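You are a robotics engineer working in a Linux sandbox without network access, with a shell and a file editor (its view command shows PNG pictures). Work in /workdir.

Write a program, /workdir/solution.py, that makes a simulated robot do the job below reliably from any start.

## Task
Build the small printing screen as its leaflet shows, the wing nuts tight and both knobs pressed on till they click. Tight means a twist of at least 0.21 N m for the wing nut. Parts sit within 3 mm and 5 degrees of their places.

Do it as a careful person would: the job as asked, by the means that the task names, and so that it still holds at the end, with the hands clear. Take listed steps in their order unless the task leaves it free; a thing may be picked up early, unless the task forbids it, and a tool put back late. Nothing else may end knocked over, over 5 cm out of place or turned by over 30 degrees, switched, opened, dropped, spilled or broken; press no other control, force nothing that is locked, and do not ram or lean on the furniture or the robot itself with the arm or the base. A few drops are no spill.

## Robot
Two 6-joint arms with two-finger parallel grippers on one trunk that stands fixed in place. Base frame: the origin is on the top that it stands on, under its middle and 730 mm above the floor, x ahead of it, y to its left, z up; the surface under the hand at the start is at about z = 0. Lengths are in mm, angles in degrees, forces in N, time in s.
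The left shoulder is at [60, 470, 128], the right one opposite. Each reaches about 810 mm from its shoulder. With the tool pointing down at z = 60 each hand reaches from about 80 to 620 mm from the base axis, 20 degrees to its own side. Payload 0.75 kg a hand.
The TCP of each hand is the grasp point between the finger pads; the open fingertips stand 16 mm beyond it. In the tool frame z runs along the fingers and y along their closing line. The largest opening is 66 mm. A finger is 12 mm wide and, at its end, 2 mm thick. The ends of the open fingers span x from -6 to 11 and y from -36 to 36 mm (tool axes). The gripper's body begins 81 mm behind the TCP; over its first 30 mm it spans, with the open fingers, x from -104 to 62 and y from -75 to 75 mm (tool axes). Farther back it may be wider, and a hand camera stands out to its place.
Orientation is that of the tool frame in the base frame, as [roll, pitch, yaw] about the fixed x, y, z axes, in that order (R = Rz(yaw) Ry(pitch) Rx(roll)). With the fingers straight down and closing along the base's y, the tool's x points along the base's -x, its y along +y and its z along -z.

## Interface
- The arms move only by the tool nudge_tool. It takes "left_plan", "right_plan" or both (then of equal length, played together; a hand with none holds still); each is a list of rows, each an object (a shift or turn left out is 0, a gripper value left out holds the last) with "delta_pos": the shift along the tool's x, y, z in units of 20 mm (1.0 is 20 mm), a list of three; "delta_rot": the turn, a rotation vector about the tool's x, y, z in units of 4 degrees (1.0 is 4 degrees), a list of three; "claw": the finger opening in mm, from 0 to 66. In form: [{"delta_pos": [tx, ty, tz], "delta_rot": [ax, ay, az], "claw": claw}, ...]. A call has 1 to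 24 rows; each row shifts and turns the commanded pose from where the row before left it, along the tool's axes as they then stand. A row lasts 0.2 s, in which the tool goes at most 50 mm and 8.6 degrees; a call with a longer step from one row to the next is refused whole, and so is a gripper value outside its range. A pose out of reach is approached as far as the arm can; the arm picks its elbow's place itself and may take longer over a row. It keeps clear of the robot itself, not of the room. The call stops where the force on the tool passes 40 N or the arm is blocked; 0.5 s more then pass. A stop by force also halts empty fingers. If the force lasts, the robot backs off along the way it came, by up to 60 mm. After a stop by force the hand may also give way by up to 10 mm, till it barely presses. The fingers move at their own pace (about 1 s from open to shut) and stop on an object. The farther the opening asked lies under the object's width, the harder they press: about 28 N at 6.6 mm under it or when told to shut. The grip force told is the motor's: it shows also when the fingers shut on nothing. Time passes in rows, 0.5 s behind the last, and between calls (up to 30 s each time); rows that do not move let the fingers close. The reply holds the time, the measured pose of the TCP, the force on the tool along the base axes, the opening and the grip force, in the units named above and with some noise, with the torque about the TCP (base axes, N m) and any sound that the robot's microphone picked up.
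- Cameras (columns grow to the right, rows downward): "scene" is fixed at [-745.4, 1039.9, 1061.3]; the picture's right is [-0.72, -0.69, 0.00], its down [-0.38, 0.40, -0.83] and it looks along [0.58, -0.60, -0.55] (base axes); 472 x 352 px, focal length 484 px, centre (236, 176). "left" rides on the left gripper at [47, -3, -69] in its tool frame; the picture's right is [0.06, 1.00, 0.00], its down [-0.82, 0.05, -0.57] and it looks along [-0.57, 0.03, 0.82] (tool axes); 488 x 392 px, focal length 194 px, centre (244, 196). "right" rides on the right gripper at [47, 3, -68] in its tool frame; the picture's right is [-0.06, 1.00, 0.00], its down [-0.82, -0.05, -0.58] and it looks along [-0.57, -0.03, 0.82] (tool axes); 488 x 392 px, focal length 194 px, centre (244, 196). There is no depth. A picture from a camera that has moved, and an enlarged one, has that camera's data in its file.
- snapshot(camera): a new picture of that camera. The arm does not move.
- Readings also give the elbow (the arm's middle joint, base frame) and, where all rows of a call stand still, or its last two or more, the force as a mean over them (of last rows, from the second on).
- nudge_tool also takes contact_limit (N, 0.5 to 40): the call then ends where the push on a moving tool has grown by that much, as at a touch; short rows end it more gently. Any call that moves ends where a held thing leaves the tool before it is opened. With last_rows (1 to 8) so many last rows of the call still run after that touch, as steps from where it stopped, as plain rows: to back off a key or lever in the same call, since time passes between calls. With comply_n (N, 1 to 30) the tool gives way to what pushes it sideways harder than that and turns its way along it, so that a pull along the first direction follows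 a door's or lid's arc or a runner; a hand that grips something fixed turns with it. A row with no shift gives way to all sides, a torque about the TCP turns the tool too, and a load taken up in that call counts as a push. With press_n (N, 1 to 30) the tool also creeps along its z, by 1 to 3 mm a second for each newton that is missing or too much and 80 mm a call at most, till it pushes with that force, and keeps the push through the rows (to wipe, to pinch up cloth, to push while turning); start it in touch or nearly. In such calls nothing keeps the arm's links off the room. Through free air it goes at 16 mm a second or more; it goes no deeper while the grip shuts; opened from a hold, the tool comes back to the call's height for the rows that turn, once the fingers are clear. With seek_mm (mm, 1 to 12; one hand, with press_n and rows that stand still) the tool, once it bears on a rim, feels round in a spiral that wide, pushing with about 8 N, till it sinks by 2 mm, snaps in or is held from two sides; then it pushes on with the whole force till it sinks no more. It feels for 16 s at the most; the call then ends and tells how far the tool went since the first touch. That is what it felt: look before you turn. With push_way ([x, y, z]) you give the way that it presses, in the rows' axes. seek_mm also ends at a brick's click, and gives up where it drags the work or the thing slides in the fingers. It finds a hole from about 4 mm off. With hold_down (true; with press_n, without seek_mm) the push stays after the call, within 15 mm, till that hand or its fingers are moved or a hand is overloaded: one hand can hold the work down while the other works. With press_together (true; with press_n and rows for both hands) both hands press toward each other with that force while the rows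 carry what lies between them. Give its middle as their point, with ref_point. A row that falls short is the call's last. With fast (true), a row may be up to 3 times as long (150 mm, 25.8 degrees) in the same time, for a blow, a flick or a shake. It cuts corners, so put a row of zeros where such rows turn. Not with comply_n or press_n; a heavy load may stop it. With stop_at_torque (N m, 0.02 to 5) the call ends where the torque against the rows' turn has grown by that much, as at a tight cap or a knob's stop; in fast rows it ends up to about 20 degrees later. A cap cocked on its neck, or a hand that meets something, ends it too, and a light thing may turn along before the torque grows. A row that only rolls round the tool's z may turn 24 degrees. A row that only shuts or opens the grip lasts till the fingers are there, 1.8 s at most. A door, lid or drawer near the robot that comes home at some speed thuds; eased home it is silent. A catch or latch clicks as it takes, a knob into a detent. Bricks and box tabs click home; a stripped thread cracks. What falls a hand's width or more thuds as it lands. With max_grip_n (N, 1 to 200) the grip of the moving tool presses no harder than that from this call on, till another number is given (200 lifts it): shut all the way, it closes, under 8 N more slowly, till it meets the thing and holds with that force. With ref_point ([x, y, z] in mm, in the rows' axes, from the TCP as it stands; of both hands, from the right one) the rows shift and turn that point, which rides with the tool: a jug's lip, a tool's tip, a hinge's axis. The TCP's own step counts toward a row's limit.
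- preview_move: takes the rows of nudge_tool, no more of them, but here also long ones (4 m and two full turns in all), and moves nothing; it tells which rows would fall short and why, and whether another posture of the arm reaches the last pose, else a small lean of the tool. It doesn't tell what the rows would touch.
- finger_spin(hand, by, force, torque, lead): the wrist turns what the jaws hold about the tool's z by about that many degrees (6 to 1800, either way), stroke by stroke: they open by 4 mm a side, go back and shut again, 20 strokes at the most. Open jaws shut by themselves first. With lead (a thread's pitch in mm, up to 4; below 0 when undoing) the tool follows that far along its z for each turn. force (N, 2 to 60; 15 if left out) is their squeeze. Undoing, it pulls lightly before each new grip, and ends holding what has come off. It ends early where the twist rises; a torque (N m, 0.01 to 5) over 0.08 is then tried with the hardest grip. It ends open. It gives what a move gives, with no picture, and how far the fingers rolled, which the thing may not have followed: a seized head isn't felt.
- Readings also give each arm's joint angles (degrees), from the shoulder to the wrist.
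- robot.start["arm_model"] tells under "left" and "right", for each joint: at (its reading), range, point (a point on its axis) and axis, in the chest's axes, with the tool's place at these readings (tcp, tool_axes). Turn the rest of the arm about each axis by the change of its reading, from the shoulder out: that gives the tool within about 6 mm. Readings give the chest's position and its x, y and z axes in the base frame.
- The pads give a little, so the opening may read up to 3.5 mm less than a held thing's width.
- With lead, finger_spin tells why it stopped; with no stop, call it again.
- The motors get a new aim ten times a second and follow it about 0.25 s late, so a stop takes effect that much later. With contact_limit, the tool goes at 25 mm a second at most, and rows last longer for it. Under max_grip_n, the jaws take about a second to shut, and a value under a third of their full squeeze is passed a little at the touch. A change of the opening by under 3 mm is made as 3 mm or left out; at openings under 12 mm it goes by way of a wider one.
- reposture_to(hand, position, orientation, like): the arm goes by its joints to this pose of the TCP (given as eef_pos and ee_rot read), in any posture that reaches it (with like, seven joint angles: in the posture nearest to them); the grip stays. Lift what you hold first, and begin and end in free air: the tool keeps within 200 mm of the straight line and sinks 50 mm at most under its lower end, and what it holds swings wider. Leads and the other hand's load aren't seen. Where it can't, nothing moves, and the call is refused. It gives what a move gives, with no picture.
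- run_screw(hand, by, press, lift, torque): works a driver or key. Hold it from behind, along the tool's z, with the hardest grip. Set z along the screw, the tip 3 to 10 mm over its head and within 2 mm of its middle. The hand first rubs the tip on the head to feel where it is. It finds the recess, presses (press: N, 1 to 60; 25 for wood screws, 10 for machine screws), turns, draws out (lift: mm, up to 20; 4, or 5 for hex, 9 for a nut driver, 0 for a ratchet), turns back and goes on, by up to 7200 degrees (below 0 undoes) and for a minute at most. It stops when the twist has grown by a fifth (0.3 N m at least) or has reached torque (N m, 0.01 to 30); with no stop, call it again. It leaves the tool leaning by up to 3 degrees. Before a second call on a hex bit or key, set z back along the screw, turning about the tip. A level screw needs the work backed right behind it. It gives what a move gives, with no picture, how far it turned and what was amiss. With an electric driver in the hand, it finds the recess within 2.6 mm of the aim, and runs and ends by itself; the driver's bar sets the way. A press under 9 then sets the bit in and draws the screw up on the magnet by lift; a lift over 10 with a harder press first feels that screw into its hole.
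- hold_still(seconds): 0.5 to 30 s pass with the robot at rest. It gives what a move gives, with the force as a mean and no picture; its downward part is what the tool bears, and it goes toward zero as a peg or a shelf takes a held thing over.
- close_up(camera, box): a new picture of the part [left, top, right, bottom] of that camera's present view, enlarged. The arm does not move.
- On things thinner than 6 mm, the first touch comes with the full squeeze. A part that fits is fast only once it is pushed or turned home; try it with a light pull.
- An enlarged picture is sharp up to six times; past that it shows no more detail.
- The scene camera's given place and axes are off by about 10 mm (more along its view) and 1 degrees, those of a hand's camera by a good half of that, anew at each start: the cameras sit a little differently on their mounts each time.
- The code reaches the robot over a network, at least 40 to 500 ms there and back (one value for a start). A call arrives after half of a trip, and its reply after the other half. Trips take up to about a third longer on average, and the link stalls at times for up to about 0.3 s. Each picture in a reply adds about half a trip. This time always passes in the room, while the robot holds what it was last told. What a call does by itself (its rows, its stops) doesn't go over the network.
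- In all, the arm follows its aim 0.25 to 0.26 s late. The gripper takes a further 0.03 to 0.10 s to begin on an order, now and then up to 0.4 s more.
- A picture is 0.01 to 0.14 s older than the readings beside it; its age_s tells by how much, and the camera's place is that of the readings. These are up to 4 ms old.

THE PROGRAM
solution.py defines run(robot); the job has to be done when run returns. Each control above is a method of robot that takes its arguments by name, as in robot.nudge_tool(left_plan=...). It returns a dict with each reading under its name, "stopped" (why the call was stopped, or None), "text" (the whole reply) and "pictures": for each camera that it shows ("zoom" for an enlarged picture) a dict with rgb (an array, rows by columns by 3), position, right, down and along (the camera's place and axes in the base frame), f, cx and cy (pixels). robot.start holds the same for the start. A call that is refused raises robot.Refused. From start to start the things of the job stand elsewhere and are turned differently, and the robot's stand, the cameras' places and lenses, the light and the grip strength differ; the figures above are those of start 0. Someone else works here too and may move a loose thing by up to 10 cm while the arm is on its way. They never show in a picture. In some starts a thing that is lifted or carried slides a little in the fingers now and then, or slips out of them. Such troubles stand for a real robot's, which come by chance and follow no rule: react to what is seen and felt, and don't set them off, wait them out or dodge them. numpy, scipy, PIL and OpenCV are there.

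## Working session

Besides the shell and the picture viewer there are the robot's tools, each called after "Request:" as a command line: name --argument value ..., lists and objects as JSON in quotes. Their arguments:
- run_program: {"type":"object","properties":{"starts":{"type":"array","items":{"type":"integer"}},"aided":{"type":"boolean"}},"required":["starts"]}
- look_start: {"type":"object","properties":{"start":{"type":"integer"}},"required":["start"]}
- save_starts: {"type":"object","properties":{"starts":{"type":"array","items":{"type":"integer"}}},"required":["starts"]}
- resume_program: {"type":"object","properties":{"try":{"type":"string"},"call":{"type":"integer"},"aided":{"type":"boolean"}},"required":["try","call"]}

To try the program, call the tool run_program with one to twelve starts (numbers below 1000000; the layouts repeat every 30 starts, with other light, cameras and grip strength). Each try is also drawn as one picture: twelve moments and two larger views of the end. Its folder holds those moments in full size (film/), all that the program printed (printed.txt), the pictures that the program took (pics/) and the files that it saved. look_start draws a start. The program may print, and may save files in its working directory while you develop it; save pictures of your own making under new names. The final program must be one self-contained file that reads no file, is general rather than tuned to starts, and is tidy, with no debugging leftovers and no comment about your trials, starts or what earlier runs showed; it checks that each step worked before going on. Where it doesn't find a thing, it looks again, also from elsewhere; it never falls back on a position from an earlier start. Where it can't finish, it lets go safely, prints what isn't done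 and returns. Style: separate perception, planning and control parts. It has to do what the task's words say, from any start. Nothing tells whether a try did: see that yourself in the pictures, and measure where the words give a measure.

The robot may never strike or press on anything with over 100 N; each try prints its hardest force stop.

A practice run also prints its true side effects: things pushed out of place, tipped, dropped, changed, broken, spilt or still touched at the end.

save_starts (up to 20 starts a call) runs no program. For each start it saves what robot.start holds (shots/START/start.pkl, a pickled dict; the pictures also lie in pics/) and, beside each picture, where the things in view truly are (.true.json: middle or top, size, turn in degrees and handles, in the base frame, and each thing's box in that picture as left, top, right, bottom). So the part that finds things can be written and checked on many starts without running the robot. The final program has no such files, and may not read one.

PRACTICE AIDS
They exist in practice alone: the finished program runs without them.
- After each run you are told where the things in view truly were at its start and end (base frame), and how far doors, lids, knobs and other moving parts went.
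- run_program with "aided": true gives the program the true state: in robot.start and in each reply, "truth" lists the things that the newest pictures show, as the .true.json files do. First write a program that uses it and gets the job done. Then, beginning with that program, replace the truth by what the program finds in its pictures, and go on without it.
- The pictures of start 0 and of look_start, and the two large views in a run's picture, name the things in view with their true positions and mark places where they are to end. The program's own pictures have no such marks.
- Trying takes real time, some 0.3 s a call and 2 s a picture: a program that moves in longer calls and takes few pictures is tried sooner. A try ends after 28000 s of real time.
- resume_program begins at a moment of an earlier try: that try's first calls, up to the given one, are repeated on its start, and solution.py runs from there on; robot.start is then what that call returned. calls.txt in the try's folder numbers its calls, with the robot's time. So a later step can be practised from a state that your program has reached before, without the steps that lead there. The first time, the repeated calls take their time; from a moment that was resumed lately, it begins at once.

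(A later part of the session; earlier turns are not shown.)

```bash
cd /workdir; cat src/h_arm.py src/j_job.py
```

```text
# ======================================================================================
# Control: one arm
# ======================================================================================


COMPLIANCE = np.array([0.126, 0.126, 0.115, 0.7, 0.43, 1.0])
RUN_UP = np.array([0.3, 0.6, 0.6, 0.6, 0.6, 0.6])


class Blocked(Exception):
    """A move could not be planned, or was stopped on its way."""


def read_pose(reply, side):
    R = Rotation.from_euler("xyz", reply[side + "_ee_rot"], degrees=True).as_matrix()
    return pose(R, reply[side + "_eef_pos"])


class Arm:
    """Moves a hand to true poses, making up for the joints' offsets and their friction."""

    def __init__(self, robot, side, room):
        self.robot, self.side, self.room = robot, side, room
        self.take(robot.start)
        self.calibration = Calibration(side, self.read, camera_pose(robot.start["pictures"][side]))
        self.command = self.read
        self.aim, self.lag, self.in_step = self.q, np.zeros(6), False
        self.sounds, self.pair = "", [self]
        first = robot.start["pictures"][side]
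        self.lens = (first["f"], np.array([first["cx"], first["cy"]]), np.array(first["rgb"].shape[1::-1], float))

    def take(self, reply):
        side = self.side
        self.reply = {key: value for key, value in reply.items() if key != "pictures"}
        self.read = read_pose(reply, side)
        self.gap, self.squeeze = reply[side + "_finger_gap"], reply[side + "_finger_force"]
        rough = np.array(reply[side + "_joint angles"])[[0, 1, 3, 4, 5, 6]] * JOINT_SIGN[side]
        weight = 1 / np.array([0.08, 0.08, 0.08, 0.04, 0.04, 0.04])
        J = jacobian(side, rough) * weight[:, None]
        miss = weight * pose_error(self.read, forward(side, rough))
        self.q = rough + np.linalg.solve(J.T @ J + np.eye(6) / 0.04 ** 2, J.T @ miss)

    @property
    def tool(self):
        return self.calibration.tool(self.q)

    def slack(self, q):
        """Middle and half width of the range of commands within which a joint stays at q."""
        load = gravity_load(self.side, q)
        middle = np.array([0, -0.2, 0, 0, 0, 0]) - load * COMPLIANCE + self.lag
        return middle, np.array([0.17, 0.23 + 0.081 * abs(load[1]), 0.42, 0.16, 0.22, 0.17])

    def joints(self, tool):
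        q = self.calibration.joints(tool)
        if not within_limits(q, -3):
            raise Blocked("a pose is out of reach")
        return q

    def rows_to(self, aims):
        """Rows for a list of joint commands, split where a step is too long for one row."""
        rows, command, last = [], self.command, self.aim
        for aim in aims:
            for parts in itertools.count(1):
                poses = [command] + [forward(self.side, q) for q in np.linspace(last, aim, parts + 1)[1:]]
                steps = [inverse(a) @ b for a, b in zip(poses, poses[1:])]
                turns = [vector_of(step[:3, :3]) for step in steps]
                if max(norm(step[:3, 3]) for step in steps) < 48 and max(map(norm, turns)) < 8.3:
                    break
                if parts > 60:
                    raise Blocked("the command is too far from the joints")
            rows += [({"delta_pos": (step[:3, 3] / 20).tolist(), "delta_rot": (turn / 4).tolist()}, end, q)
                     for step, turn, end, q in zip(steps, turns, poses[1:], np.linspace(last, aim, parts + 1)[1:])]
            command, last = poses[-1], aim
        return rows

    def play(self, rows, **options):
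        """Plays rows; tells why they were stopped, if they were. A stop cancels the commands of both arms."""
        reply = self.robot.nudge_tool(**{self.side + "_plan": rows}, **options)
        self.sounds += str(reply.get("heard", ""))
        stopped = reply["stopped"] or ("out of reach" in reply["text"] and "the hand fell short of a pose")
        for arm in self.pair:
            arm.take(reply)
            if stopped:
                arm.aim = arm.q + arm.slack(arm.q)[0]
                arm.command, arm.in_step = forward(arm.side, arm.aim), False
        return stopped

    def send(self, aims, rest=0, claw=None, check=False, **options):
        """Plays joint commands; raises Blocked where the robot stops them."""
        rows = self.rows_to(aims)
        rows += [({}, *(rows[-1][1:] if rows else (self.command, self.aim)))] * rest
        if claw is not None:
            rows[0] = (dict(rows[0][0], claw=float(claw)), *rows[0][1:])
        for k in range(0, len(rows), 24):
            batch = rows[k:k + 24]
            plan = [row for row, _, _ in batch]
            if check and "would fall short" in self.robot.preview_move(**{self.side + "_plan": plan})["text"]:
                raise Blocked("a move would fall short")
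            stopped = self.play(plan, **options)
            if stopped:
                raise Blocked(stopped)
            self.command, self.aim = batch[-1][1:]

    def follow(self, path, rest=0, claw=None):
        """Goes through joint readings; each command leads its joint by the friction."""
        aims, last, lead = [], self.q, np.zeros(6)
        for q in path:
            middle, half = self.slack(q)
            lead = np.where(np.abs(q - last) > 0.02, np.sign(q - last), lead)
            last = np.where(np.abs(q - last) > 0.02, q, last)
            aims.append(q + middle + 0.85 * lead * half)
        self.send(aims, rest, claw, check=norm(path[-1] - self.q) > 8)

    def sync(self):
        """Makes the robot's command known, in free air: where it is, or after a stop a little higher."""
        swung = [forward(self.side, self.q - (0, a, -b, 0, 0, 0)) for a, b in ((2, 0), (6, 4), (12, 8))]
        for goal in [self.command] if self.in_step else [shift(z=15) @ self.read] + swung:
            turn = Rotation.from_matrix(goal[:3, :3]).as_euler("xyz", degrees=True)
            if within_limits(solve_joints(self.side, goal), -3):
                try:
                    self.take(self.robot.reposture_to(hand=self.side, position=goal[:3, 3].tolist(), orientation=turn.tolist(),
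                                                      like=list(self.reply[self.side + "_joint angles"])))
                except self.robot.Refused:
                    continue
                self.command, self.aim, self.lag, self.in_step = goal, solve_joints(self.side, goal), np.zeros(6), True
                return

    def line(self, goal, step=10.0, rest=0, claw=None):
        """A straight move that slows down toward its end."""
        start = self.tool
        miss = pose_error(goal, start)
        count = int(np.ceil(max(norm(miss[:3]) / step, norm(miss[3:]) / 5, 1)))
        self.follow([self.joints(blend(start, goal, t)) for t in eased(count)], rest, claw)

    def swing(self, goal, step=40.0, rest=0, claw=None, load=TIP):
        """A move round the shoulder, for long ways at a safe height."""
        path = self.room.route(self.side, self.q, self.joints(goal), load, step)
        if path is None:
            raise Blocked("no clear way to a pose")
        self.follow(path, rest, claw)

    def above(self, tool, rise):
        """The pose this much higher: straight above, or swung up by the shoulder where that is out of reach."""
        straight = shift(z=rise) @ tool
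        if within_limits(self.calibration.joints(straight), 1):
            return straight
        return self.swung_up(tool, rise)

    def swung_up(self, tool, rise):
        q = self.joints(tool)
        q[1] += rise / jacobian(self.side, q)[2, 1]
        return self.calibration.tool(q)

    def settle(self, goal, across, points=((0, 0, 0),), tries=14):
        """Runs up to a pose from above, learning the joints' lag, till these points of the tool are in line."""
        q, held_up = self.joints(goal), 0
        sinking = np.linalg.solve(jacobian(self.side, q), (0, 0, -6, 0, 0, 0))
        way, run_up = np.where(sinking < -0.15, -1, 1), np.clip(np.abs(sinking), RUN_UP, 1.3)
        for attempt in range(tries + 1):
            low = goal[2, 3] - self.tool[2, 3]
            miss = apply(goal, points) - apply(self.swung_up(self.tool, low), points)
            worst = max(np.linalg.norm(miss * (1, 1, 0.5), axis=1).max() / across, abs(low) / 2.5)
            if worst < 1 + attempt / 12 or attempt == tries:
                break
            held_up = (held_up + 1) * (attempt > 0 and low < -3.5)
            if held_up > 1:
                raise Blocked("the hand rests on something")
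            middle, half = self.slack(q)
            self.send([q + middle + way * (half - (2 * half + run_up) * t) for t in (1, 1, 0.5, 0)], rest=1)
            self.lag = np.clip(self.lag + (q - self.q) * max(0.8 / (attempt + 1) ** 0.8, 0.25), -0.9, 0.9)
        note('settled', attempt, worst, self.lag)

    def come_down(self, goal, across, clear=0.0, beyond=0.0):
        """Lowers the tool to a goal or a little beyond; from the height `clear` on it keeps to a straight line."""
        if clear > 7:
            self.settle(self.above(goal, clear), 1.8, tries=3)
            self.line(self.swung_up(goal, 4))
        self.settle(self.swung_up(goal, 4), across, tries=6)
        self.dip(self.tool[2, 3] - goal[2, 3] + beyond)

    def dip(self, depth, force=0.0):
        """Lowers the tool by the shoulder alone, which keeps it on its line, and presses with this force."""
        goal = self.q.copy()
        goal[1] += depth / -jacobian(self.side, self.q)[2, 1]
        middle, half = self.slack(goal)
        self.send([goal + middle + (0, half[1], 0, 0, 0, 0) + self.give(goal, force)], rest=1)

    def give(self, q, force):
        """How far the commands must lead the joints for the tool to press down with this force."""
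        return -COMPLIANCE * np.degrees(jacobian(self.side, q)[2]) * force / 1000

    def roll(self, angle, step=23.0, **options):
        """Turns the tool about its own axis; tells whether it was stopped on the way."""
        count = int(np.ceil(abs(angle) / step))
        stopped = self.play([{"delta_rot": [0, 0, angle / count / 4]}] * count, **options)
        if not stopped:
            self.aim = self.aim + (0, 0, 0, 0, 0, angle)
            self.command = self.command @ pose(rot_z(angle))
        return stopped

    def relax(self):
        """Takes the push off all joints."""
        self.send([self.q + self.slack(self.q)[0]])

        self.play([{"claw": float(opening)}, {}])
        return self.gap

    @property
    def push(self):
        """The force (N) with which the tool presses down."""
        return self.reply[self.side + "_contact_force"][2]

    @property
    def torque(self):
        """The torque (N m) about the upright axis that resists a clockwise turn."""
        return self.reply[self.side + "_moment"][2]

    def picture_of(self, data, blockers=()):
        q = self.calibration.joints_of_picture(data)
        tool = self.calibration.tool(q)
        picture = Picture(data, tool @ self.calibration.mount(), finger_blockers(tool, self.gap) + list(blockers))
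        picture.q, picture.tool = q, tool
        return picture

    def look(self):
        return self.picture_of(self.robot.snapshot(camera=self.side)["pictures"][self.side])

    def enlarged(self, points, camera):
        """The data of a close-up that holds these points, as seen from this camera pose."""
        focus, centre, size = self.lens
        Y = apply(inverse(camera), points)
        uv = np.clip(focus * Y[:, :2] / np.maximum(Y[:, 2:], 1) + centre, 0, size)
        half = size / 2 * np.clip(((uv.max(0) - uv.min(0) + 6) / size).max(), 1 / 6, 1)
        middle = np.clip((uv.max(0) + uv.min(0)) / 2, half, size - half)
        box = np.r_[middle - half, middle + half].tolist()
        return self.robot.close_up(camera=self.side, box=box)["pictures"]["zoom"]

    def look_closely(self, points):
        return self.picture_of(self.enlarged(points, self.tool @ self.calibration.mount()))
# ======================================================================================
# The job
# ======================================================================================

SURVEY_VIEWS = ((8, 290, 0, -14), (8, 390, 0, 0), (8, 480, 0, 12), (33, 480, 0, 12), (60, 480, 0, 12), (66, 390, 0, 0),
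                (37, 390, 0, 0), (37, 290, 0, -14), (66, 290, 0, -14), (55, 330, 140, 0), (25, 330, 150, 0))
MOST_STEPS, MOST_SETBACKS = 120, 10


class Job:
    def __init__(self, robot):
        self.robot, self.room, self.scene = robot, Room(), Scene()
        self.hands = {side: Hand(Arm(robot, side, self.room), self.scene) for side in SHOULDER}
        for hand in self.hands.values():
            hand.arm.pair = [each.arm for each in self.hands.values()]
        self.planner = Planner(self.scene, self.room)
        self.surveys, self.trying, self.last_seat = 0, None, None

    def hand(self, side):
        """The hand that is to work next, with the other one out of its way."""
        self.hands[other(side)].park()
        self.hands[side].parked = False
        return self.hands[side]

    # ---- getting to know the robot and the table ----

    def stencil_in_first_pictures(self):
        """Roughly where the panel lies, from the picture that shows most of its stencil."""
        patches = []
        for data in self.robot.start["pictures"].values():
            picture = Picture(data, camera_pose(data))
            mask = stencil_mask(picture)
            if mask.sum() > 100:
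                middle, length, width, _ = footprint(picture, mask, PANEL_TOP)
                patches += [(length * width, middle)] * bool(length < 260)
        return np.r_[max(patches, key=lambda patch: patch[0])[1], 0]

    def learn_camera_mount(self, arm):
        for opening in (36, 28, 44):
            arm.set_grip(opening)
            around_fingers = np.array([(x, y, z) for x, z in ((26, 16), (-22, 5)) for y in (-42, 42)])
            quality = arm.calibration.fit_mount(arm.enlarged(around_fingers, arm.calibration.given_mount), arm.gap)
            note('mount', quality)
            if quality > 0.75:
                break
        arm.set_grip(66)

    def look_from(self, hand, view):
        """A picture from a tool pose, or None where the arm doesn't get there."""
        try:
            if not hand.arm.in_step:
                hand.arm.sync()
            hand.arm.swing(view, rest=1)
        except Blocked as trouble:
            note('view blocked', trouble)
            return None
        return hand.arm.look()

    def calibrate_arms(self):
        """Learns both arms' errors by looking at the panel from many postures."""
        centre, sightings = self.stencil_in_first_pictures(), []
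        calibrations = [hand.arm.calibration for hand in self.hands.values()]
        for hand in self.hands.values():
            hand.park()
        for side in SHOULDER:
            self.learn_camera_mount(self.hand(side).arm)
            for view in panel_views(self.room, side, centre):
                picture = self.look_from(self.hands[side], view)
                fit = picture and find_panel(picture, self.scene.panel)
                if fit:
                    sightings.append(Sighting(self.hands[side].arm.calibration, picture.q, picture.camera, fit))
                    self.scene.panel, misses = calibrate(calibrations, sightings)
            note('calibrated', len(sightings), misses)
            self.room.joint_offsets[side] = self.hands[side].arm.calibration.errors[:6]

    def survey(self):
        """Looks over the whole table with both hands, from somewhat other places each time."""
        pictures, vary = [], (0, 1, -1)[self.surveys % 3]
        self.surveys += 1
        for side in SHOULDER:
            hand = self.hand(side)
            hand.rise(115)
            hand.arm.set_grip(66)
            views = [from_shoulder(side, azimuth + 4 * vary, radius, 220, (turn - 25 * vary) * JOINT_SIGN[side][0], lean)
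                     for azimuth, radius, turn, lean in SURVEY_VIEWS]
            taken = [picture for picture in (self.look_from(hand, view) for view in views) if picture]
            tint = table_tint(taken)
            for picture in taken:
                picture.table_tint = tint
            pictures += taken
        survey_table(self.scene, self.room, pictures)
        note('survey', self.scene.panel[:2, 3], yaw_of(self.scene.panel), 'wall', self.room.wall, *[f'{p.kind.name}{p.middle.round()}' for p in self.scene.loose()])

    # ---- single steps ----

    def inspect(self, part):
        """Looks closely at a roughly known part, and forgets it if it isn't there."""
        scene = self.scene
        p = np.r_[part.middle[:2], scene.floor_under(part.middle, [part]) + 5]
        views = {side: viewing_pose(self.room, side, p, p[2] + 75) for side in SHOULDER}
        side = min(views, key=lambda side: views[side][0] + 8 * self.hands[side].parked)
        scene.parts = [known for known in scene.parts if known is not part]
        if views[side][0] < np.inf and self.hand(side).inspect(part, views[side][1]):
            if all(norm(part.middle - known.middle) > 8 for known in scene.parts if known.seen_closely and known.kind is part.kind):
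                scene.parts.append(part)
                scene.adopt_seated()

    def carry_out(self, transfer):
        hand, part, kind = self.hand(transfer.side), transfer.part, transfer.part.kind
        note('transfer', transfer.side, kind.name, part.middle, 'tilt', tilt_of(part.pose), '->', transfer.seat, transfer.goal[:3, 3], tilt_of(transfer.goal), 'cost', transfer.cost, 'leans', tilt_of(transfer.grip.tool_for(part.pose)), tilt_of(transfer.grip.tool_for(transfer.goal)))
        seat = inverse(self.scene.panel) @ transfer.goal
        self.trying = transfer.grip.tool_for(part.pose)
        hand.take(part, transfer.grip)
        if transfer.seat is not None:
            self.last_seat = transfer.seat
            hand.mount(transfer.seat, seat)
        else:
            hand.put(transfer.goal)
            part.pose = shift(*(part.middle - apply(transfer.goal, kind.middle))[:2]) @ transfer.at_rest
            part.seen_closely = kind in BARS
        self.trying = None

    def clear_away(self, part, reserved):
        if not part.seen_closely:
            return self.inspect(part)
        transfer = self.planner.clearing(part, reserved)
        if transfer is None:
            raise Missed(f"a {part.kind.name} in the way can't be moved")
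        self.carry_out(transfer)

    def shift_panel(self):
        """Takes a step toward having the panel where both arms can work on it; tells whether there is a way."""
        plan = self.planner.panel_shift()
        if plan:
            pull, hit, swept = plan
            note('shift', pull.side, self.scene.panel[:2, 3], yaw_of(self.scene.panel), '->', pull.goal[:2, 3], yaw_of(pull.goal), len(hit))
            if hit:
                self.clear_away(hit[0], swept)
            else:
                self.hand(pull.side).pull_panel(pull.part, pull.grip, pull.goal)
        return bool(plan)

    def tighten(self, nut):
        """One hand holds the frame down while the other one screws the nut on."""
        scene, place = self.scene, nut.pose[:3, 3]
        side = self.planner.turning_arm(scene.panel, nut.seat) or min(SHOULDER, key=lambda side: radius_of(side, place))
        hand, helper = self.hand(side), self.hands[other(side)]
        hand.travel(hand.over_nut(nut, 90, NUT_GRIP_HEIGHT + 25, -65), 44)
        steady = self.planner.steadying_pose(helper.side, scene.panel, place, scene.blocks())
        if steady is not None:
            helper.press_on(steady)
            helper.arm.dip(1, STEADYING_FORCE)
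        hand.screw_down(nut, helper.keep_pressing if steady is not None else lambda: None)
        hand.rise()
        if steady is not None:
            helper.park()
        if not hand.sits_right(nut):
            nut.fast = False
            raise Missed("a wing nut is not down on its washer")

    def press_home(self, knob):
        side, tool = self.planner.pressing_pose(knob)
        self.hand(side).press_knob(knob, tool)

    def advance(self, kind):
        """Does the next thing toward having all parts of this kind on the panel and fast."""
        scene, planner = self.scene, self.planner
        if kind in SMALL_PARTS and not planner.workable(scene.panel, SMALL_PARTS) and self.shift_panel():
            return
        for part in scene.mounted(kind):
            if not part.fast:
                return self.tighten(part) if kind is NUT else self.press_home(part)
        for seat in scene.open_seats(kind):
            for part in planner.in_the_way(kind, seat):
                return self.clear_away(part, cells_under(scene.panel, 130, 100))
        unknown = [part for part in scene.loose() if not part.seen_closely]
        for part in unknown:
            if part.kind is kind:
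                return self.inspect(part)
        transfer = planner.next_transfer(kind)
        if transfer:
            return self.carry_out(transfer)
        if scene.loose(kind) and not planner.workable(scene.panel, [kind]) and self.shift_panel():
            return
        if unknown and (kind in SMALL_PARTS or scene.loose(kind)):
            return self.inspect(unknown[0])
        if scene.hints and kind in SMALL_PARTS and not scene.loose(kind):
            return self.inspect(scene.hints.pop(0))
        raise Missed(f"no {kind.name} is in sight and within reach")

    def come_free(self):
        """Puts back what a hand holds, and gets both hands clear."""
        for hand in sorted(self.hands.values(), key=lambda hand: hand.part is None):
            if hand.part:
                try:
                    hand.check_hold()
                    hand.put(hand.origin)
                except (Missed, Blocked):
                    hand.part = None
            if not hand.parked:
                hand.arm.set_grip(np.clip(hand.arm.gap + 12, 20, 66))
                hand.rise(115)
        for hand in self.hands.values():
            hand.park()

    def recover(self, kind):
        """Takes stock anew after a setback; a small part may have been left on the seat that was worked on."""
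        scene = self.scene
        self.come_free()
        self.survey()
        if kind in SMALL_PARTS and self.last_seat in scene.open_seats(kind):
            suspect = Part(kind, scene.seat_pose(kind, self.last_seat), seen=False)
            scene.parts = [part for part in scene.parts if part.seen_closely or norm((part.middle - suspect.middle)[:2]) > 8]
            scene.parts.append(suspect)
        self.last_seat = None

    def do_stage(self, kind):
        """Mounts all parts of a kind, starting afresh after each setback; tells whether it got done."""
        setbacks, upset = 0, False
        for _ in range(MOST_STEPS):
            if not self.scene.unfinished_seats(kind) or setbacks > MOST_SETBACKS:
                break
            try:
                if upset:
                    self.recover(kind)
                    upset = False
                    continue
                checkpoint(self, kind.name.replace(' ', ''))
                self.advance(kind)
            except (Missed, Blocked) as trouble:
                note('SETBACK', trouble)
                print(f"Trying again: {trouble}.")
                self.planner.failed_poses += [] if self.trying is None else [self.trying]
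                setbacks, upset, self.trying = setbacks + 1, True, None
        return not self.scene.unfinished_seats(kind)

    def build(self):
        for kind in LEAFLET_ORDER:
            if not self.do_stage(kind):
                break
        self.come_free()
        for kind in LEAFLET_ORDER:
            missing = len(self.scene.unfinished_seats(kind))
            if missing:
                print(f"Not done: {missing} of the {kind.name}s.")


def run(robot):
    job = Job(robot)
    job.calibrate_arms()
    job.survey()
    job.build()
```

```bash
cd /workdir; sed -n 1,290p src/i_skills.py
```

```text
# ======================================================================================
# Control: looking at, taking, carrying and placing parts
# ======================================================================================

NUT_GRIP_HEIGHT = 18.5
TWIST_WANTED = 0.38
STEADYING_FORCE = 10.0
MOST_DIPS = 14


class Missed(Exception):
    """A step did not turn out as planned; the parts must be looked for again."""


def around(T, kind, margin=9.0):
    """Points round a part, to frame a close-up."""
    return apply(T, kind.middle + (kind.corners - kind.middle) * (1 + 2 * margin / kind.size))


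def pin_tips(kind, goal):
    return apply(goal, pin_places(kind) + (0, 0, kind.drop + 10 * (kind is SHORT_BAR)))


def round_point(p, half):
    """Points round a place, to frame a close-up."""
    return p + half * np.array(list(itertools.product((-1, 1), repeat=3)))


def level_x(tool):
    """The level direction from the fingers toward the camera's side."""
    return unit(tool[:3, 0] * (1, 1, 0))


class Hand:
    """The skills of one arm."""

    def __init__(self, arm, scene):
        self.arm, self.scene, self.side, self.room = arm, scene, arm.side, arm.room
        self.part, self.held, self.width, self.origin = None, None, 0.0, None
        self.parked = False

    # ---- moving ----

    def load(self):
        tips = fingertips(round(self.arm.gap))
        return tips if self.part is None else np.vstack([tips, apply(self.held, self.part.kind.corners)])

    def raised(self, tool, height=CARRY_HEIGHT):
        """The pose over this one at which fingers and load are at least this high, and a bar somewhat higher."""
        height += 14 * bool(self.part and self.part.kind in BARS)
        return self.arm.above(tool, max(0, height - apply(tool, self.load())[:, 2].min()))

    def rise(self, height=CARRY_HEIGHT):
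        arm = self.arm
        if not arm.in_step:
            arm.sync()
        if self.raised(arm.tool, height)[2, 3] > arm.tool[2, 3] + 4:
            arm.line(self.raised(arm.tool, height))

    def travel(self, goal, claw=None):
        """Goes up, over everything, and down to the goal."""
        arm, self.parked = self.arm, False
        miss = pose_error(goal, arm.tool)
        if norm(miss[:2]) > 15 or norm(miss[3:]) > 8 or not arm.in_step:
            self.rise()
            arm.swing(self.raised(goal), 30.0, claw=claw, load=self.load())
            arm.sync()
        if norm(pose_error(goal, arm.tool)) > 2.5 or claw is not None and abs(arm.gap - claw) > 2:
            arm.line(goal, claw=claw)

    def park(self):
        if not self.parked:
            self.rise(115)
            self.arm.swing(from_shoulder(self.side, 14, 320, 230), load=self.load())
            self.parked = True

    # ---- looking ----

    def check_pose(self, part, least=0.5):
        """Fits a part's pose anew from where the hand is; tells whether it was there."""
        kind = part.kind
        picture = self.arm.look() if kind in BARS else self.arm.look_closely(around(part.pose, kind, 11))
        fit = refit(picture, kind, part.pose, self.scene.before(part))
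        keep('check', picture, (kind.model, fit.pose))
        note('check', kind.name, fit.quality, fit.count, pose_error(fit.pose, part.pose))
        if fit.quality > least:
            part.pose = fit.pose
        return fit.quality > least

    def inspect(self, part, view):
        """Finds out what a roughly known small part is and how it lies; tells whether one was there."""
        p, scene = part.middle, self.scene
        self.travel(view, 66)
        picture = self.arm.look_closely(p + WASHER.corners * (2.8, 2.8, 8) - (0, 0, 10))
        found = small_part_at(picture, p, scene.floors_near(p), part.kind, scene.blockers([part], -1.0))
        keep('inspect', picture, *([(found.kind.model, found.pose)] if found else []))
        note('inspect', self.side, part.kind.name, p, *([found.kind.name, found.middle - p, tilt_of(found.pose)] if found else []))
        if found:
            part.kind, part.pose, part.seen_closely = found.kind, found.pose, True
        return bool(found)

    def measure_hold(self, pictures):
        """Fits where the part sits between the fingers."""
        fit = fit_in_fingers([picture.relative_to(picture.tool) for picture in pictures], self.part.kind, self.held)
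        keep('hold', pictures[-1].relative_to(pictures[-1].tool), (self.part.kind.model, fit.pose))
        note('hold', fit.quality, fit.count, pose_error(fit.pose, self.held))
        if fit.quality > 0.35:
            self.held = fit.pose
        return fit.quality > 0.35

    def look_at_hold(self):
        arm, kind = self.arm, self.part.kind
        self.check_hold()
        return self.measure_hold([arm.look() if kind in BARS else arm.look_closely(around(arm.tool @ self.held, kind, 7))])

    def things_before_panel(self, modelled):
        held = [(self.part.kind.model, self.arm.tool @ self.held, 0.7)] if self.part else []
        return held + self.scene.blockers([self.part] + modelled)

    def measure_panel(self, pictures):
        """Fits the panel's pose as this arm sees it from here."""
        scene = self.scene
        model, modelled = scene.assembly()
        blockers, start = self.things_before_panel(modelled), levelled(scene.panel, 0)
        search = (6, 4, 3, 2, 1.2, 0.7, 0.4)
        fit = fit_model(pictures, model, start, (0.5, 0.5, 3, 5, 5, 2), search, None, blockers)
        if fit.quality < 0.6:
            starts = [shift(x, y) @ start for x, y in rectangle(7, 7)] + [start @ pose(rot_z(turn)) for turn in (-4, 4)]
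            again = best_fit(pictures, model, starts, (0.5, 0.5, 4, 8, 8, 2), search, blockers)
            fit = again if again.quality > fit.quality + 0.05 else fit
        keep('panel', pictures[0], (model, fit.pose))
        note('panel', fit.quality, fit.count, pose_error(fit.pose, start))
        if fit.quality < 0.45:
            raise Missed("the panel is not where it was")
        scene.move_panel(fit.pose)

    # ---- taking and letting go ----

    def grasp(self, part, grip):
        """Shuts the fingers on a part, after a last look at it from just above."""
        arm, kind, before = self.arm, part.kind, part.pose
        self.travel(arm.above(grip.tool_for(before), 45), grip.opening)
        if not self.check_pose(part):
            part.seen_closely = kind in BARS
            raise Missed(f"a {kind.name} is not where it was")
        if abs(pose_error(part.pose, before)[5]) > 20 and kind not in (WASHER, KNOB):
            raise Missed(f"a {kind.name} has been turned")
        tool = shift(*(part.middle - apply(before, kind.middle))) @ grip.tool_for(before)
        if kind in BARS or kind is NUT:
            tool = turned_about(part.middle, rot_z(pose_error(part.pose, before)[5])) @ tool
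        clear = part.blocks()[0][3] + 4 - apply(tool, fingertips(grip.opening))[:, 2].min()
        arm.come_down(tool, 1.8 if kind in BARS else 1.2, clear, 1.5 * grip.touch)
        if grip.touch:
            arm.relax()
        note('at grip', pose_error(tool, arm.tool))
        arm.set_grip(0)
        note('gripped', arm.gap, arm.squeeze, pose_error(tool, arm.tool))
        if not -7 < arm.gap - grip.width < 2.5:
            raise Missed(f"the fingers did not close on a {kind.name}")
        self.part, self.width, self.origin = part, arm.gap, part.pose
        self.held = squared(kind, inverse(arm.tool) @ part.pose)

    def take(self, part, grip):
        """Lifts a part; a bar may sag in the fingers and is then lifted higher."""
        self.grasp(part, grip)
        self.rise()
        self.width = self.arm.gap if abs(self.arm.gap - self.width) < 5 else self.width
        self.check_hold()
        if part.kind in BARS:
            self.look_at_hold()
            self.rise()

    def check_hold(self):
        if abs(self.arm.gap - self.width) > 3.5:
            self.part = None
            raise Missed("a part slipped out of the fingers")

    def release(self):
        self.part.pose = self.arm.tool @ self.held
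        self.part = None
        self.arm.set_grip(min(self.width + 13, 66))

    def put(self, goal):
        """Sets the held part down so that it has this pose when it is let go."""
        arm, kind, planned = self.arm, self.part.kind, goal @ inverse(self.held)
        floor = self.scene.floor_under(apply(goal, kind.middle), [self.part])
        self.travel(arm.above(planned, 30))
        self.look_at_hold()
        for share in (1, 0.66, 0.33, 0):
            tool = blend(planned, goal @ inverse(self.held), share)
            lowest = min(kind.model.lowest(tool @ self.held), apply(tool, fingertips(round(arm.gap)))[:, 2].min())
            tool = shift(z=floor - lowest) @ tool
            if self.room.reachable(self.side, tool, 1):
                break
        arm.come_down(tool, 3.0, beyond=1.5)
        note('put', share, pose_error(tool, arm.tool), 'tilt', tilt_of(arm.tool @ self.held))
        arm.relax()
        self.release()
        self.rise()

    def pull_panel(self, bar, grip, goal):
        """Slides the panel to a goal by one of its bars."""
        arm, scene = self.arm, self.scene
        self.grasp(bar, grip)
        self.part, start = None, levelled(scene.panel, 0)
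        handle = inverse(start) @ shift(z=2) @ arm.tool
        miss = pose_error(goal, start)
        count = int(max(norm(miss[:2]) / 8, abs(miss[5]) / 2)) + 1
        arm.follow([arm.joints(blend(start, goal, t) @ handle) for t in np.r_[0, eased(count)]], rest=1)
        arm.dip(2)
        scene.move_panel(levelled(arm.tool @ inverse(handle), 0))
        arm.set_grip(grip.opening)
        self.rise(100)
        self.measure_panel([arm.look()])

    # ---- mounting ----

    def view_of_pins(self, goal):
        """A pose near a goal from which the camera looks as steeply as it can past the held part at the nearest pin."""
        kind, seated = self.part.kind, goal @ inverse(self.held)
        over, ahead = shift(z=kind.drop + (22 if kind in BARS else 16)) @ seated, level_x(seated)
        camera = over @ self.arm.calibration.mount()
        to_tip = max(pin_tips(kind, goal), key=lambda tip: tip @ ahead) - camera[:3, 3]
        slant = max(np.degrees(np.arctan2(-camera[:3, 2] @ ahead, -camera[2, 2])) - 35, -12 * (kind in BARS))
        along = to_tip @ ahead - to_tip[2] * np.tan(np.radians(slant))
        if kind in BARS:
            inward = unit((self.scene.panel - goal)[:3, 3] * (1, 1, 0))
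            offsets = [share * along * ahead + aside * inward for share in (1, 0.7, 0) for aside in (26, -26)]
        else:
            offsets = [min(share * along, -17) * ahead for share in (1, 0.7, 0)]
        views = (shift(*offset) @ over for offset in offsets)
        return next((view for view in views if self.room.reachable(self.side, view, 1)), self.arm.above(seated, kind.drop + 22))

    def aim(self, seat):
        """Measures the held part and its pins from one place; `seat` is its goal in the panel's frame.

        Returns that goal as this arm sees it.
        """
        kind, arm, scene = self.part.kind, self.arm, self.scene
        self.travel(self.view_of_pins(scene.panel @ seat))
        self.check_hold()
        pictures, now = [arm.look()], arm.tool @ self.held
        self.measure_panel(pictures)
        goal = scene.panel @ seat
        subjects = [round_point(tip, 9) for tip in pin_tips(kind, goal) if pictures[0].inside(pictures[0].project(tip), 8)]
        far_end = min(apply(now, pin_places(kind)), key=lambda p: p @ level_x(arm.tool))
        subjects.append(round_point(far_end + 12 * UP, 18) if kind in BARS else around(now, kind, 7))
        pictures += [arm.look_closely(points) for points in subjects]
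        if not self.measure_hold([pictures[0], pictures[-1]]):
            raise Missed(f"the {kind.name} in the fingers can't be made out")
        carriers = scene.mounted(SHORT_BAR) if kind is KNOB else []
        hiding = [(kind.model, arm.tool @ self.held, 0.7)] + scene.blockers([self.part] + carriers, 0.0)
        spread = (0.1, 0.1, 0.4 if kind in BARS else 0.01, 1.2, 1.2, 1.0 if kind in BARS else 0.05)
        fit = fit_model(pictures[1:-1], kind.pins, goal, spread, (2, 1.3, 0.8, 0.5, 0.3), None, hiding)
        keep('pins', pictures[1], (kind.pins, fit.pose))
        keep('pinsb', pictures[-2], (kind.pins, fit.pose))
        note('pins', len(pictures) - 2, fit.quality, fit.count, pose_error(fit.pose, goal))
        return fit.pose if fit.quality > 0.45 else goal

    def heights_over(self, goal):
        """How far the held part is above its goal, at each pin."""
        places = pin_places(self.part.kind)
        return (apply(self.arm.tool @ self.held, places) - apply(goal, places))[:, 2]

    def set_on_pins(self, goal):
        """Lines the held part up just above the pins and dips it onto them."""
        arm, kind = self.arm, self.part.kind
        entry = shift(z=kind.drop) @ goal @ inverse(self.held)
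        pins = apply(self.held, pin_places(kind))
        arm.line(arm.swung_up(entry, 20 if kind in BARS else 14))
        arm.settle(arm.swung_up(entry, 6 if kind in (NUT, KNOB) else 5), 0.7 if kind in BARS else 0.45, pins)
        arm.dip(self.heights_over(goal).mean() - kind.drop + (1 if kind is NUT else 5.5))

    def pins_entered(self, goal):
        """For each pin, whether the held part has sunk below its tip."""
        self.look_at_hold()
        note('on pins', self.heights_over(goal) - self.part.kind.drop, tilt_of(self.arm.tool @ self.held))
        return (self.heights_over(goal) < self.part.kind.drop - 1.5) & (tilt_of(self.arm.tool @ self.held) < 10)

    def slide_to(self, T):
        """Moves the held part, or the place where it was held, straight to a pose."""
        self.arm.line(T @ inverse(self.held), 6)
        note('slid', pose_error(self.arm.tool @ self.held, T))

    def hanging_bar(self, goal):
        """The pose of a bar that has been let go on its studs, and how high its ends are over its goal."""
        kind = self.part.kind
        ends = pin_places(kind)
        heights = [(0, 0), (9, 9), (9, 0), (0, 9)] + [(18, 18), (18, 0), (0, 18)] * (kind is LONG_BAR)
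        starts = [goal @ pose(rot_y(np.degrees(b - a) / (2 * ends[0, 0])), (0, 0, (a + b) / 2)) for a, b in heights]
```

```bash
cd /workdir; sed -n 290,530p src/i_skills.py
```

```text
        starts = [goal @ pose(rot_y(np.degrees(b - a) / (2 * ends[0, 0])), (0, 0, (a + b) / 2)) for a, b in heights]
        picture = self.arm.look()
        fit = best_fit([picture], kind.model, starts, (1.5, 1.5, 2, 3, 3, 3), (5, 3, 2, 1.2, 0.7, 0.4))
        keep('ends', picture, (kind.model, fit.pose))
        note('ends', fit.quality, (apply(fit.pose, ends) - apply(goal, ends))[:, 2], pose_error(fit.pose, goal)[:2])
        return fit.pose, (apply(fit.pose, ends) - apply(goal, ends))[:, 2]

    def seat_bar(self, goal):
        """Lets a bar slide down its studs, pushed outward so that the laps' shoulders clear each other.

        Where an end catches, the bar is lifted a little and pushed away from that end as well.
        """
        arm, kind = self.arm, self.part.kind
        push = outward = unit((goal - self.scene.panel)[:3, 3] * (1, 1, 0))
        if kind is LONG_BAR:
            self.slide_to(shift(z=14) @ goal)
        height = self.heights_over(goal).mean()
        lifted = shift(z=4 if kind is LONG_BAR and height < 16.5 else height) @ goal
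        for attempt in range(4):
            self.slide_to(shift(*4.5 * push) @ lifted)
            arm.set_grip(self.width + 16)
            caught, ends = self.hanging_bar(goal)
            if ends.max() < 3.5:
                return True
            way = np.sign(ends[1] - ends[0]) if abs(ends[1] - ends[0]) > 4 else (-1) ** attempt
            push, lifted = outward + way * goal[:3, 0], shift(z=3.5) @ caught
            self.slide_to(shift(z=-1) @ caught)
            arm.set_grip(0)
            self.held = squared(kind, inverse(arm.tool) @ caught)
            self.slide_to(lifted)
        return False

    def click_in(self, went_too_far):
        """Pushes harder and harder till a click is heard; tells whether one was."""
        arm = self.arm
        for force in range(4, 33, 4):
            if "snap" in arm.sounds or went_too_far() or arm.push > 32:
                break
            arm.dip(1.5, force)
        note('pushed', force, arm.sounds, arm.reply[self.side + "_contact_force"])
        arm.relax()
        return "snap" in arm.sounds

    def hangs_on_thread(self, goal):
        """Whether the washer has stayed close under the held wing nut as that was lifted."""
        arm = self.arm
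        self.check_hold()
        picture = arm.look_closely(around(arm.tool @ self.held, NUT, 12) - 3 * UP)
        self.measure_hold([picture])
        nut = arm.tool @ self.held
        starts = [levelled(goal, z) for z in (goal[2, 3] - WASHER_HEIGHT, nut[2, 3] - 6)]
        washer = best_fit([picture], WASHER.model, starts, (1, 1, 0.01, 1, 1, 2), (3, 2, 1.2, 0.7, 0.4), [(NUT.model, nut, 0.5)])
        keep('lift', picture, (NUT.model, nut), (WASHER.model, washer.pose))
        note('lifted', pose_error(nut, goal)[:3], 'washer', washer.quality, (nut - washer.pose)[:3, 3], arm.push)
        return nut[2, 3] - washer.pose[2, 3] < 9.5

    def start_nut(self, goal):
        """Turns the held wing nut on the stud's tip, and tries with a light pull whether it has caught."""
        arm = self.arm
        middle, half = arm.slack(arm.q)
        arm.send([arm.q + middle + (0, half[1] / 2, 0, 0, 0, 0)])
        angle = min(120 - arm.q[5], 240)
        if arm.roll(angle, 15):
            raise Missed("a wing nut did not go on its thread")
        down = arm.tool
        for lift in (7, 10):
            arm.line(shift(z=lift) @ arm.tool)
            if self.hangs_on_thread(goal):
                arm.line(down)
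                return True
        if arm.roll(-angle):
            raise Blocked("the hand can't turn back")
        return False

    def bring_home(self, goal):
        """Takes the held part from its pins' tips as far down as it goes in the grip; tells at which pins it went."""
        part = self.part
        if part.kind is NUT:
            return np.array([self.start_nut(goal)])
        entered = self.pins_entered(goal)
        if entered.all() and part.kind in BARS:
            return entered & self.seat_bar(goal)
        if entered.all() and part.kind is KNOB:
            self.arm.sounds = ""
            self.slide_to(shift(z=2) @ goal)
            part.fast = self.click_in(lambda: self.heights_over(goal)[0] < -4)
        return entered

    def find_pins(self, seat):
        """Dips the held part here and there round its measured pins till it goes on them."""
        arm, kind, search = self.arm, self.part.kind, PinSearch(self.part.kind)
        lever = np.radians(pin_places(kind)[0, 0]) or 1.0
        for _ in range(MOST_DIPS):
            measured, offset = self.aim(seat), search.best_offset()
            axes = rot_z(yaw_of(measured if kind in BARS else arm.tool))
            goal = shift(*axes[:, :2] @ offset[:2]) @ measured @ pose(rot_z(offset[2] / lever))
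            self.set_on_pins(goal)
            landed = pose_error(arm.tool @ self.held, measured)
            landed = np.r_[landed[:3] @ axes[:, :2], landed[5] * lever * (kind in BARS)]
            note('offset', offset, 'landed', landed)
            went_in = self.bring_home(goal)
            if went_in.all():
                return
            search.learn((offset + landed) / 2, went_in)
            arm.line(arm.above(arm.tool, max(kind.drop + 8 - self.heights_over(goal).min(), 0)))
        raise Missed(f"a {kind.name} did not go on")

    def mount(self, index, seat):
        """Puts the held part on the seat with this index; `seat` is its goal in the panel's frame."""
        part = self.part
        self.find_pins(seat)
        self.arm.relax()
        self.release()
        part.seat = index
        self.rise()
        if not self.sits_right(part):
            part.seat, part.fast, part.seen_closely = None, False, False
            raise Missed(f"a {part.kind.name} does not sit right")
        part.fast |= part.kind in (*BARS, WASHER)

    def sits_right(self, part):
        """Looks whether a part is on its seat; a wing nut may still be high on its thread."""
        kind, scene = part.kind, self.scene
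        scene.snap_to_seat(part)
        self.measure_panel([self.arm.look()])
        seen = self.check_pose(part, 0.35) and scene.is_at_seat(part, part.seat)
        note('sits', seen, pose_error(part.pose, scene.seat_pose(kind, part.seat)))
        scene.snap_to_seat(part)
        return seen

    # ---- making fast ----

    def press_on(self, tool):
        """Brings the shut fingertips down on something whose place is tied to the panel."""
        arm, on_panel = self.arm, inverse(self.scene.panel) @ tool
        self.travel(arm.above(tool, 50), 44)
        self.measure_panel([arm.look()])
        tool = self.scene.panel @ on_panel
        arm.set_grip(0)
        arm.come_down(tool, 1.8, 12, 1)
        note('press on', pose_error(tool, arm.tool))

    def keep_pressing(self):
        if self.arm.push < 0.6 * STEADYING_FORCE:
            self.arm.dip(1, STEADYING_FORCE)
            note('helper', self.arm.push)

    def press_knob(self, knob, tool):
        """Presses a knob home from above."""
        self.arm.sounds = ""
        self.press_on(tool)
        clicked = self.click_in(lambda: self.arm.tool[2, 3] < tool[2, 3] - 6)
        self.rise(90)
        self.arm.set_grip(44)
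        knob.fast = True
        if not (self.sits_right(knob) or clicked):
            knob.seat, knob.fast = None, False
            raise Missed("a knob did not click home")

    def over_nut(self, nut, across, height, wrist):
        """The upright tool over a nut, turned by `across` to its wings, with the wrist as near this angle as may be."""
        tools = [tool_pose(nut.pose[:3, 3] + (0, 0, height), yaw_of(nut.pose) + across + flip) for flip in (0, 180)]
        return min(tools, key=lambda tool: abs(solve_joints(self.side, tool)[5] - wrist))

    def find_nut(self, nut, tool):
        """Turns the open hand to a pose's heading and measures the nut from there."""
        arm = self.arm
        turn = solve_joints(self.side, tool)[5] - solve_joints(self.side, arm.tool)[5]
        if abs(turn) > 3 and arm.roll(turn):
            raise Blocked("the hand can't turn back")
        if not self.check_pose(nut, 0.45):
            raise Missed("a wing nut is not on its stud")
        nut.pose = levelled(nut.pose)

    def close_in(self, tool, across):
        """Brings the open fingers round a nut, unless they are there already."""
        arm = self.arm
        miss = pose_error(tool, arm.tool)
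        if abs(miss[5]) > 4 and arm.roll(-miss[5]):
            raise Blocked("the hand can't turn to a wing nut")
        if norm(miss[:2]) > across or abs(miss[2]) > 1.5 or norm(miss[3:5]) > 2:
            arm.come_down(tool, 0.7 * across, min(-miss[2], 22))

    def turn_with(self, nut, action):
        """Does something with the fingers shut on a nut, and keeps track of how far that has turned."""
        arm = self.arm
        arm.set_grip(0)
        before = arm.q[5]
        result = action()
        angle = arm.q[5] - before
        nut.pose = shift(z=-angle / 360) @ nut.pose @ pose(rot_z(-angle))
        note('turned', angle, arm.gap, arm.torque, arm.reply[self.side + "_contact_force"])
        if arm.in_step:
            arm.relax()
        arm.set_grip(44)
        if not arm.in_step:
            arm.sync()
        return result

    def spin_nut(self, nut):
        """Half a turn by the wings' tips; tells whether the nut met resistance."""
        arm = self.arm
        self.find_nut(nut, self.over_nut(nut, 90, NUT_GRIP_HEIGHT, -65))
        tool = self.over_nut(nut, 90, NUT_GRIP_HEIGHT, arm.q[5])
        self.close_in(tool, 1.4)
        note('spin', pose_error(tool, arm.tool), 'height', nut.pose[2, 3] - self.scene.seat_pose(NUT, nut.seat)[2, 3])
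        return bool(self.turn_with(nut, lambda: arm.roll(min(180, 155 - arm.q[5]), 10, stop_at_torque=0.12)))

    def twist_nut(self, nut):
        """Up to a sixth of a turn by the boss, till the twist is well over the least; returns the twist read."""
        arm = self.arm
        self.find_nut(nut, self.over_nut(nut, -15, NUT_GRIP_HEIGHT, -40))
        tool = self.over_nut(nut, -15, NUT_GRIP_HEIGHT, arm.q[5]) @ shift(x=-3.2)
        self.close_in(tool, 1.0)

        def twist_harder():
            unloaded, turned_by, twists = arm.torque, 0, [0.0]
            while turned_by < 66 and min(twists[-2:]) < TWIST_WANTED and twists[-1] < TWIST_WANTED + 0.08:
                step = 6 if twists[-1] < 0.2 else 3 if twists[-1] < TWIST_WANTED else 1
                turned_by += step
                if arm.roll(step):
                    break
                twists.append(arm.torque)
            note('twist', arm.gap, unloaded, twists)
            return max(twists)
        return self.turn_with(nut, twist_harder)

    def screw_down(self, nut, steady_frame):
        """Runs a started nut down and tightens it; `steady_frame` is called before each turn."""
        resisting = False
        for _ in range(26):
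            steady_frame()
            if not resisting:
                resisting = self.spin_nut(nut)
                continue
            twist_read = self.twist_nut(nut)
            if twist_read >= TWIST_WANTED:
                nut.fast = True
                return
            resisting = twist_read > 0.16
        raise Missed("a wing nut does not get tight")
```

```bash
cd /workdir; cat dev/sv.py dev/rp.py dev/n.sh dev/o.sh dev/ed.py dev/t_resume.py; ls runs | tr '\n' ' ' | tail -c 900; ls shots | tr '\n' ' '; du -sh runs
```

```text
from rp import *
import subprocess
S=sol
def surveys(run):
    return [int(l.split()[0]) for l in subprocess.run(['dev/n.sh',run,'0','99999','40'],capture_output=True,text=True).stdout.split('\n') if ' survey ' in l]
def survey_pics(run,n):
    """pictures of the survey that ended at call n; job state before it"""
    C=calls(run); cks=sorted(int(c.split('ck_')[1][:4]) for c in glob.glob(folder(run)+'/ck_*.bin'))
    job=job_at(run,n+1 if n<cks[0] else n-1)
    ns=[m for m in C if C[m][0]=='snapshot' and n-90<m<=n+1]
    out=[]
    for side in ('right','left'):
        mine=[]
        while ns and C[ns[-1]][1]['camera']==side and len(mine)<11:
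            P=pic(run,ns.pop(),job)
            if abs(P.tool[2,3]-220)>12: break
            mine.append(P)
        t=S.table_tint(mine)
        for P in mine: P.table_tint=t
        out+=mine
    return job,out
def show(table,scene=None,marks=()):
    g=table.light; im=np.dstack([g+table.blue-.13,g,g+table.red-.13]); im=np.clip(np.exp(im)*130,0,255).astype(np.uint8); im[~table.seen]=0
    im=cv2.resize(im,None,fx=2,fy=2,interpolation=cv2.INTER_LINEAR)
    px=lambda p:(int(p[1]+820),int(p[0]+40))
    if scene:
        for part in scene.parts:
            foot,hx,hy,_=part.blocks()[0]; c=S.apply(foot,S.flat(S.rectangle(hx,hy),0))
            cv2.polylines(im,[np.array([px(p) for p in c])],True,(0,0,255) if part.seat is None else (255,0,255),1)
    for p in marks: cv2.circle(im,px(p),14,(0,255,255),1)
    return im[::-1,::-1][60:760,150:1450].copy()
if __name__=='__main__':
    import sys
    run=sys.argv[1]; n=surveys(run)[int(sys.argv[2])]; job,pics=survey_pics(run,n); print(n,len(pics))
    S.note=lambda *a:print(*a)
    if int(sys.argv[2])==0: job.scene.parts=[]
    S.survey_table(job.scene,job.room,pics); print([f'{p.kind.name}{p.middle.round()}' for p in job.scene.loose()])
    cv2.imwrite('/workdir/pics/m.png',show(S.TableMap(pics,S.cells_of_parts([p for p in job.scene.mounted() if p.kind in S.BARS],0)),job.scene))
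from dv import *
import sol, functools, os
exec(open('/workdir/dev/wrap.py').read().split('def checkpoint')[0]+'''
def restored(data): return _build(_pk.loads(_zl.decompress(data)))''',sol.__dict__)
def folder(run): return sorted(glob.glob(f'/workdir/runs/{run}*'))[0]
@functools.lru_cache(None)
def calls(run):
    L=pickle.load(open(folder(run)+'/calls.pkl','rb')); out={}; n=None
    refused=[int(l.split()[0]) for l in open(folder(run)+'/replies.txt') if 'REFUSED' in l[:40]]
    first=[l.split() for l in open(folder(run)+'/replies.txt') if l[0].isdigit()][0]
    n=int(first[0])-1-[k for k,c in enumerate(L) if c[0] not in('snapshot','close_up','preview_move')][0]
    for c in L:
        n+=1
        while n in refused: n+=1
        out[n]=c
    return out
def job_at(run,n):
    cks=sorted(glob.glob(folder(run)+'/ck_*.bin')); ok=[c for c in cks if int(c.split('ck_')[1][:4])<=n]
    return sol.restored(open((ok or cks[:1])[-1],'rb').read())
def pic(run,n,job=None):
    job=job or job_at(run,n); C=calls(run); name,kw,_=C[n]; side=kw['camera']; arm=job.hands[side].arm
    k=max(m for m in C if m<n and side+'_finger_gap' in C[m][2]); arm.take(C[k][2])
    fs=sorted((f for f in glob.glob(folder(run)+'/pics/*.png') if not os.path.basename(f).startswith('000_')),key=lambda f:int(os.path.basename(f).split('_')[0]))
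    ns=[m for m in C if C[m][0] in('snapshot','close_up')]; f=fs[ns.index(n)-len(ns)]
    return arm.picture_of(load(f))
def kept(run,n,name): return pickle.load(open(folder(run)+f'/k_{n:04d}_{name}.pkl','rb'))
def kept_list(run,name): return sorted(int(f.split('/k_')[1][:4]) for f in glob.glob(folder(run)+f'/k_*_{name}.pkl'))
#!/bin/bash
# notes of a run with the number of the last call
awk '/^[0-9]/{n=$1} /^#/{$1=""; print n $0} /^(Trace|  File|[A-Za-z]*Error)/{print}' $(ls -d /workdir/runs/$1* | head -1)/replies.txt | sed 's/  */ /g; s/\[ /[/g; s/ \]/]/g; s/\.\([] ]\)/\1/g' | awk -v a=${2:-0} -v b=${3:-99999} '$1+0>=a && $1+0<=b || $1+0==0' | cut -c1-${4:-260}
#!/bin/bash
# overview of a run
dev/n.sh $1 0 99999 150 | grep -E "SETBACK|transfer|Error|shift|offset" | awk '{ if ($2=="transfer") {printf "; %s %s %s", $1,substr($3,1,1),$4} else if ($2=="offset") printf "."; else if ($2=="shift") printf "; %s shift",$1; else {$2="!!"; printf "; %s", substr($0,1,60)} } END {print ""}'
import re,sys
def sub(path,old,new,count=1):
    p='/workdir/src/'+path; s=open(p).read()
    assert s.count(old)>=1,(path,old[:60]); assert count==0 or s.count(old)==count,(path,old[:60],s.count(old))
    open(p,'w').write(s.replace(old,new))
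def method(path,name,new):
    """replace a def (with decorator) by new text ('' deletes)"""
    p='/workdir/src/'+path; s=open(p).read()
    m=list(re.finditer(r'^( *)(@\w+.*\n *)?def '+name+r'\(',s,re.M)); assert len(m)==1,(name,len(m)); m=m[0]
    ind=len(m.group(1)); e=re.compile(r'\n\n+(?= {0,%d}[^ \n])'%ind).search(s,m.end())
    end=e.start()+1 if e else len(s)
    if new: s=s[:m.start()]+new.strip('\n')+'\n'+s[end:]
    else: s=s[:m.start()]+s[e.end():] if e and (ind==0 or s[e.end()]==' ') else s[:m.start()].rstrip('\n')+'\n'+s[end:]
    open(p,'w').write(s)
def run(robot):
    job=restored(); job.build()
08_start0 008_start1 008_start2 009_start0 009_start1 009_start2 009_start3 010_start0 010_start5 011_start0 012_start0 012_start7 013_start7 014_start0 014_start1 014_start2 014_start3 015_start0 015_start26 015_start3 016_start0 017_start0 018_start0 018_start26 018_start3 019_start1 019_start14 019_start19 019_start2 019_start25 019_start26 019_start4 019_start7 019_start9 020_start0 020_start20 021_start0 022_start0 023_start0 024_start0 025_start0 026_start0 027_start0 028_start0 029_start0 030_start0 031_start0 032_start0 033_start0 034_start0 035_start0 036_start0 037_start3 038_start3 039_start3 040_start3 041_start0 041_start1 042_start0 043_start0 044_start0 044_start1 044_start2 044_start3 045_start0 045_start1 045_start2 045_start3 045_start4 045_start5 045_start6 045_start7 046_start0 047_start0 047_start1 047_start10 047_start17 047_start25 047_start4 047_start7 047_start8 0 1 10 11 12 13 14 15 16 17 18 19 2 20 21 22 23 24 25 26 27 28 29 3 4 5 6 7 8 9 3.4G	runs
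```

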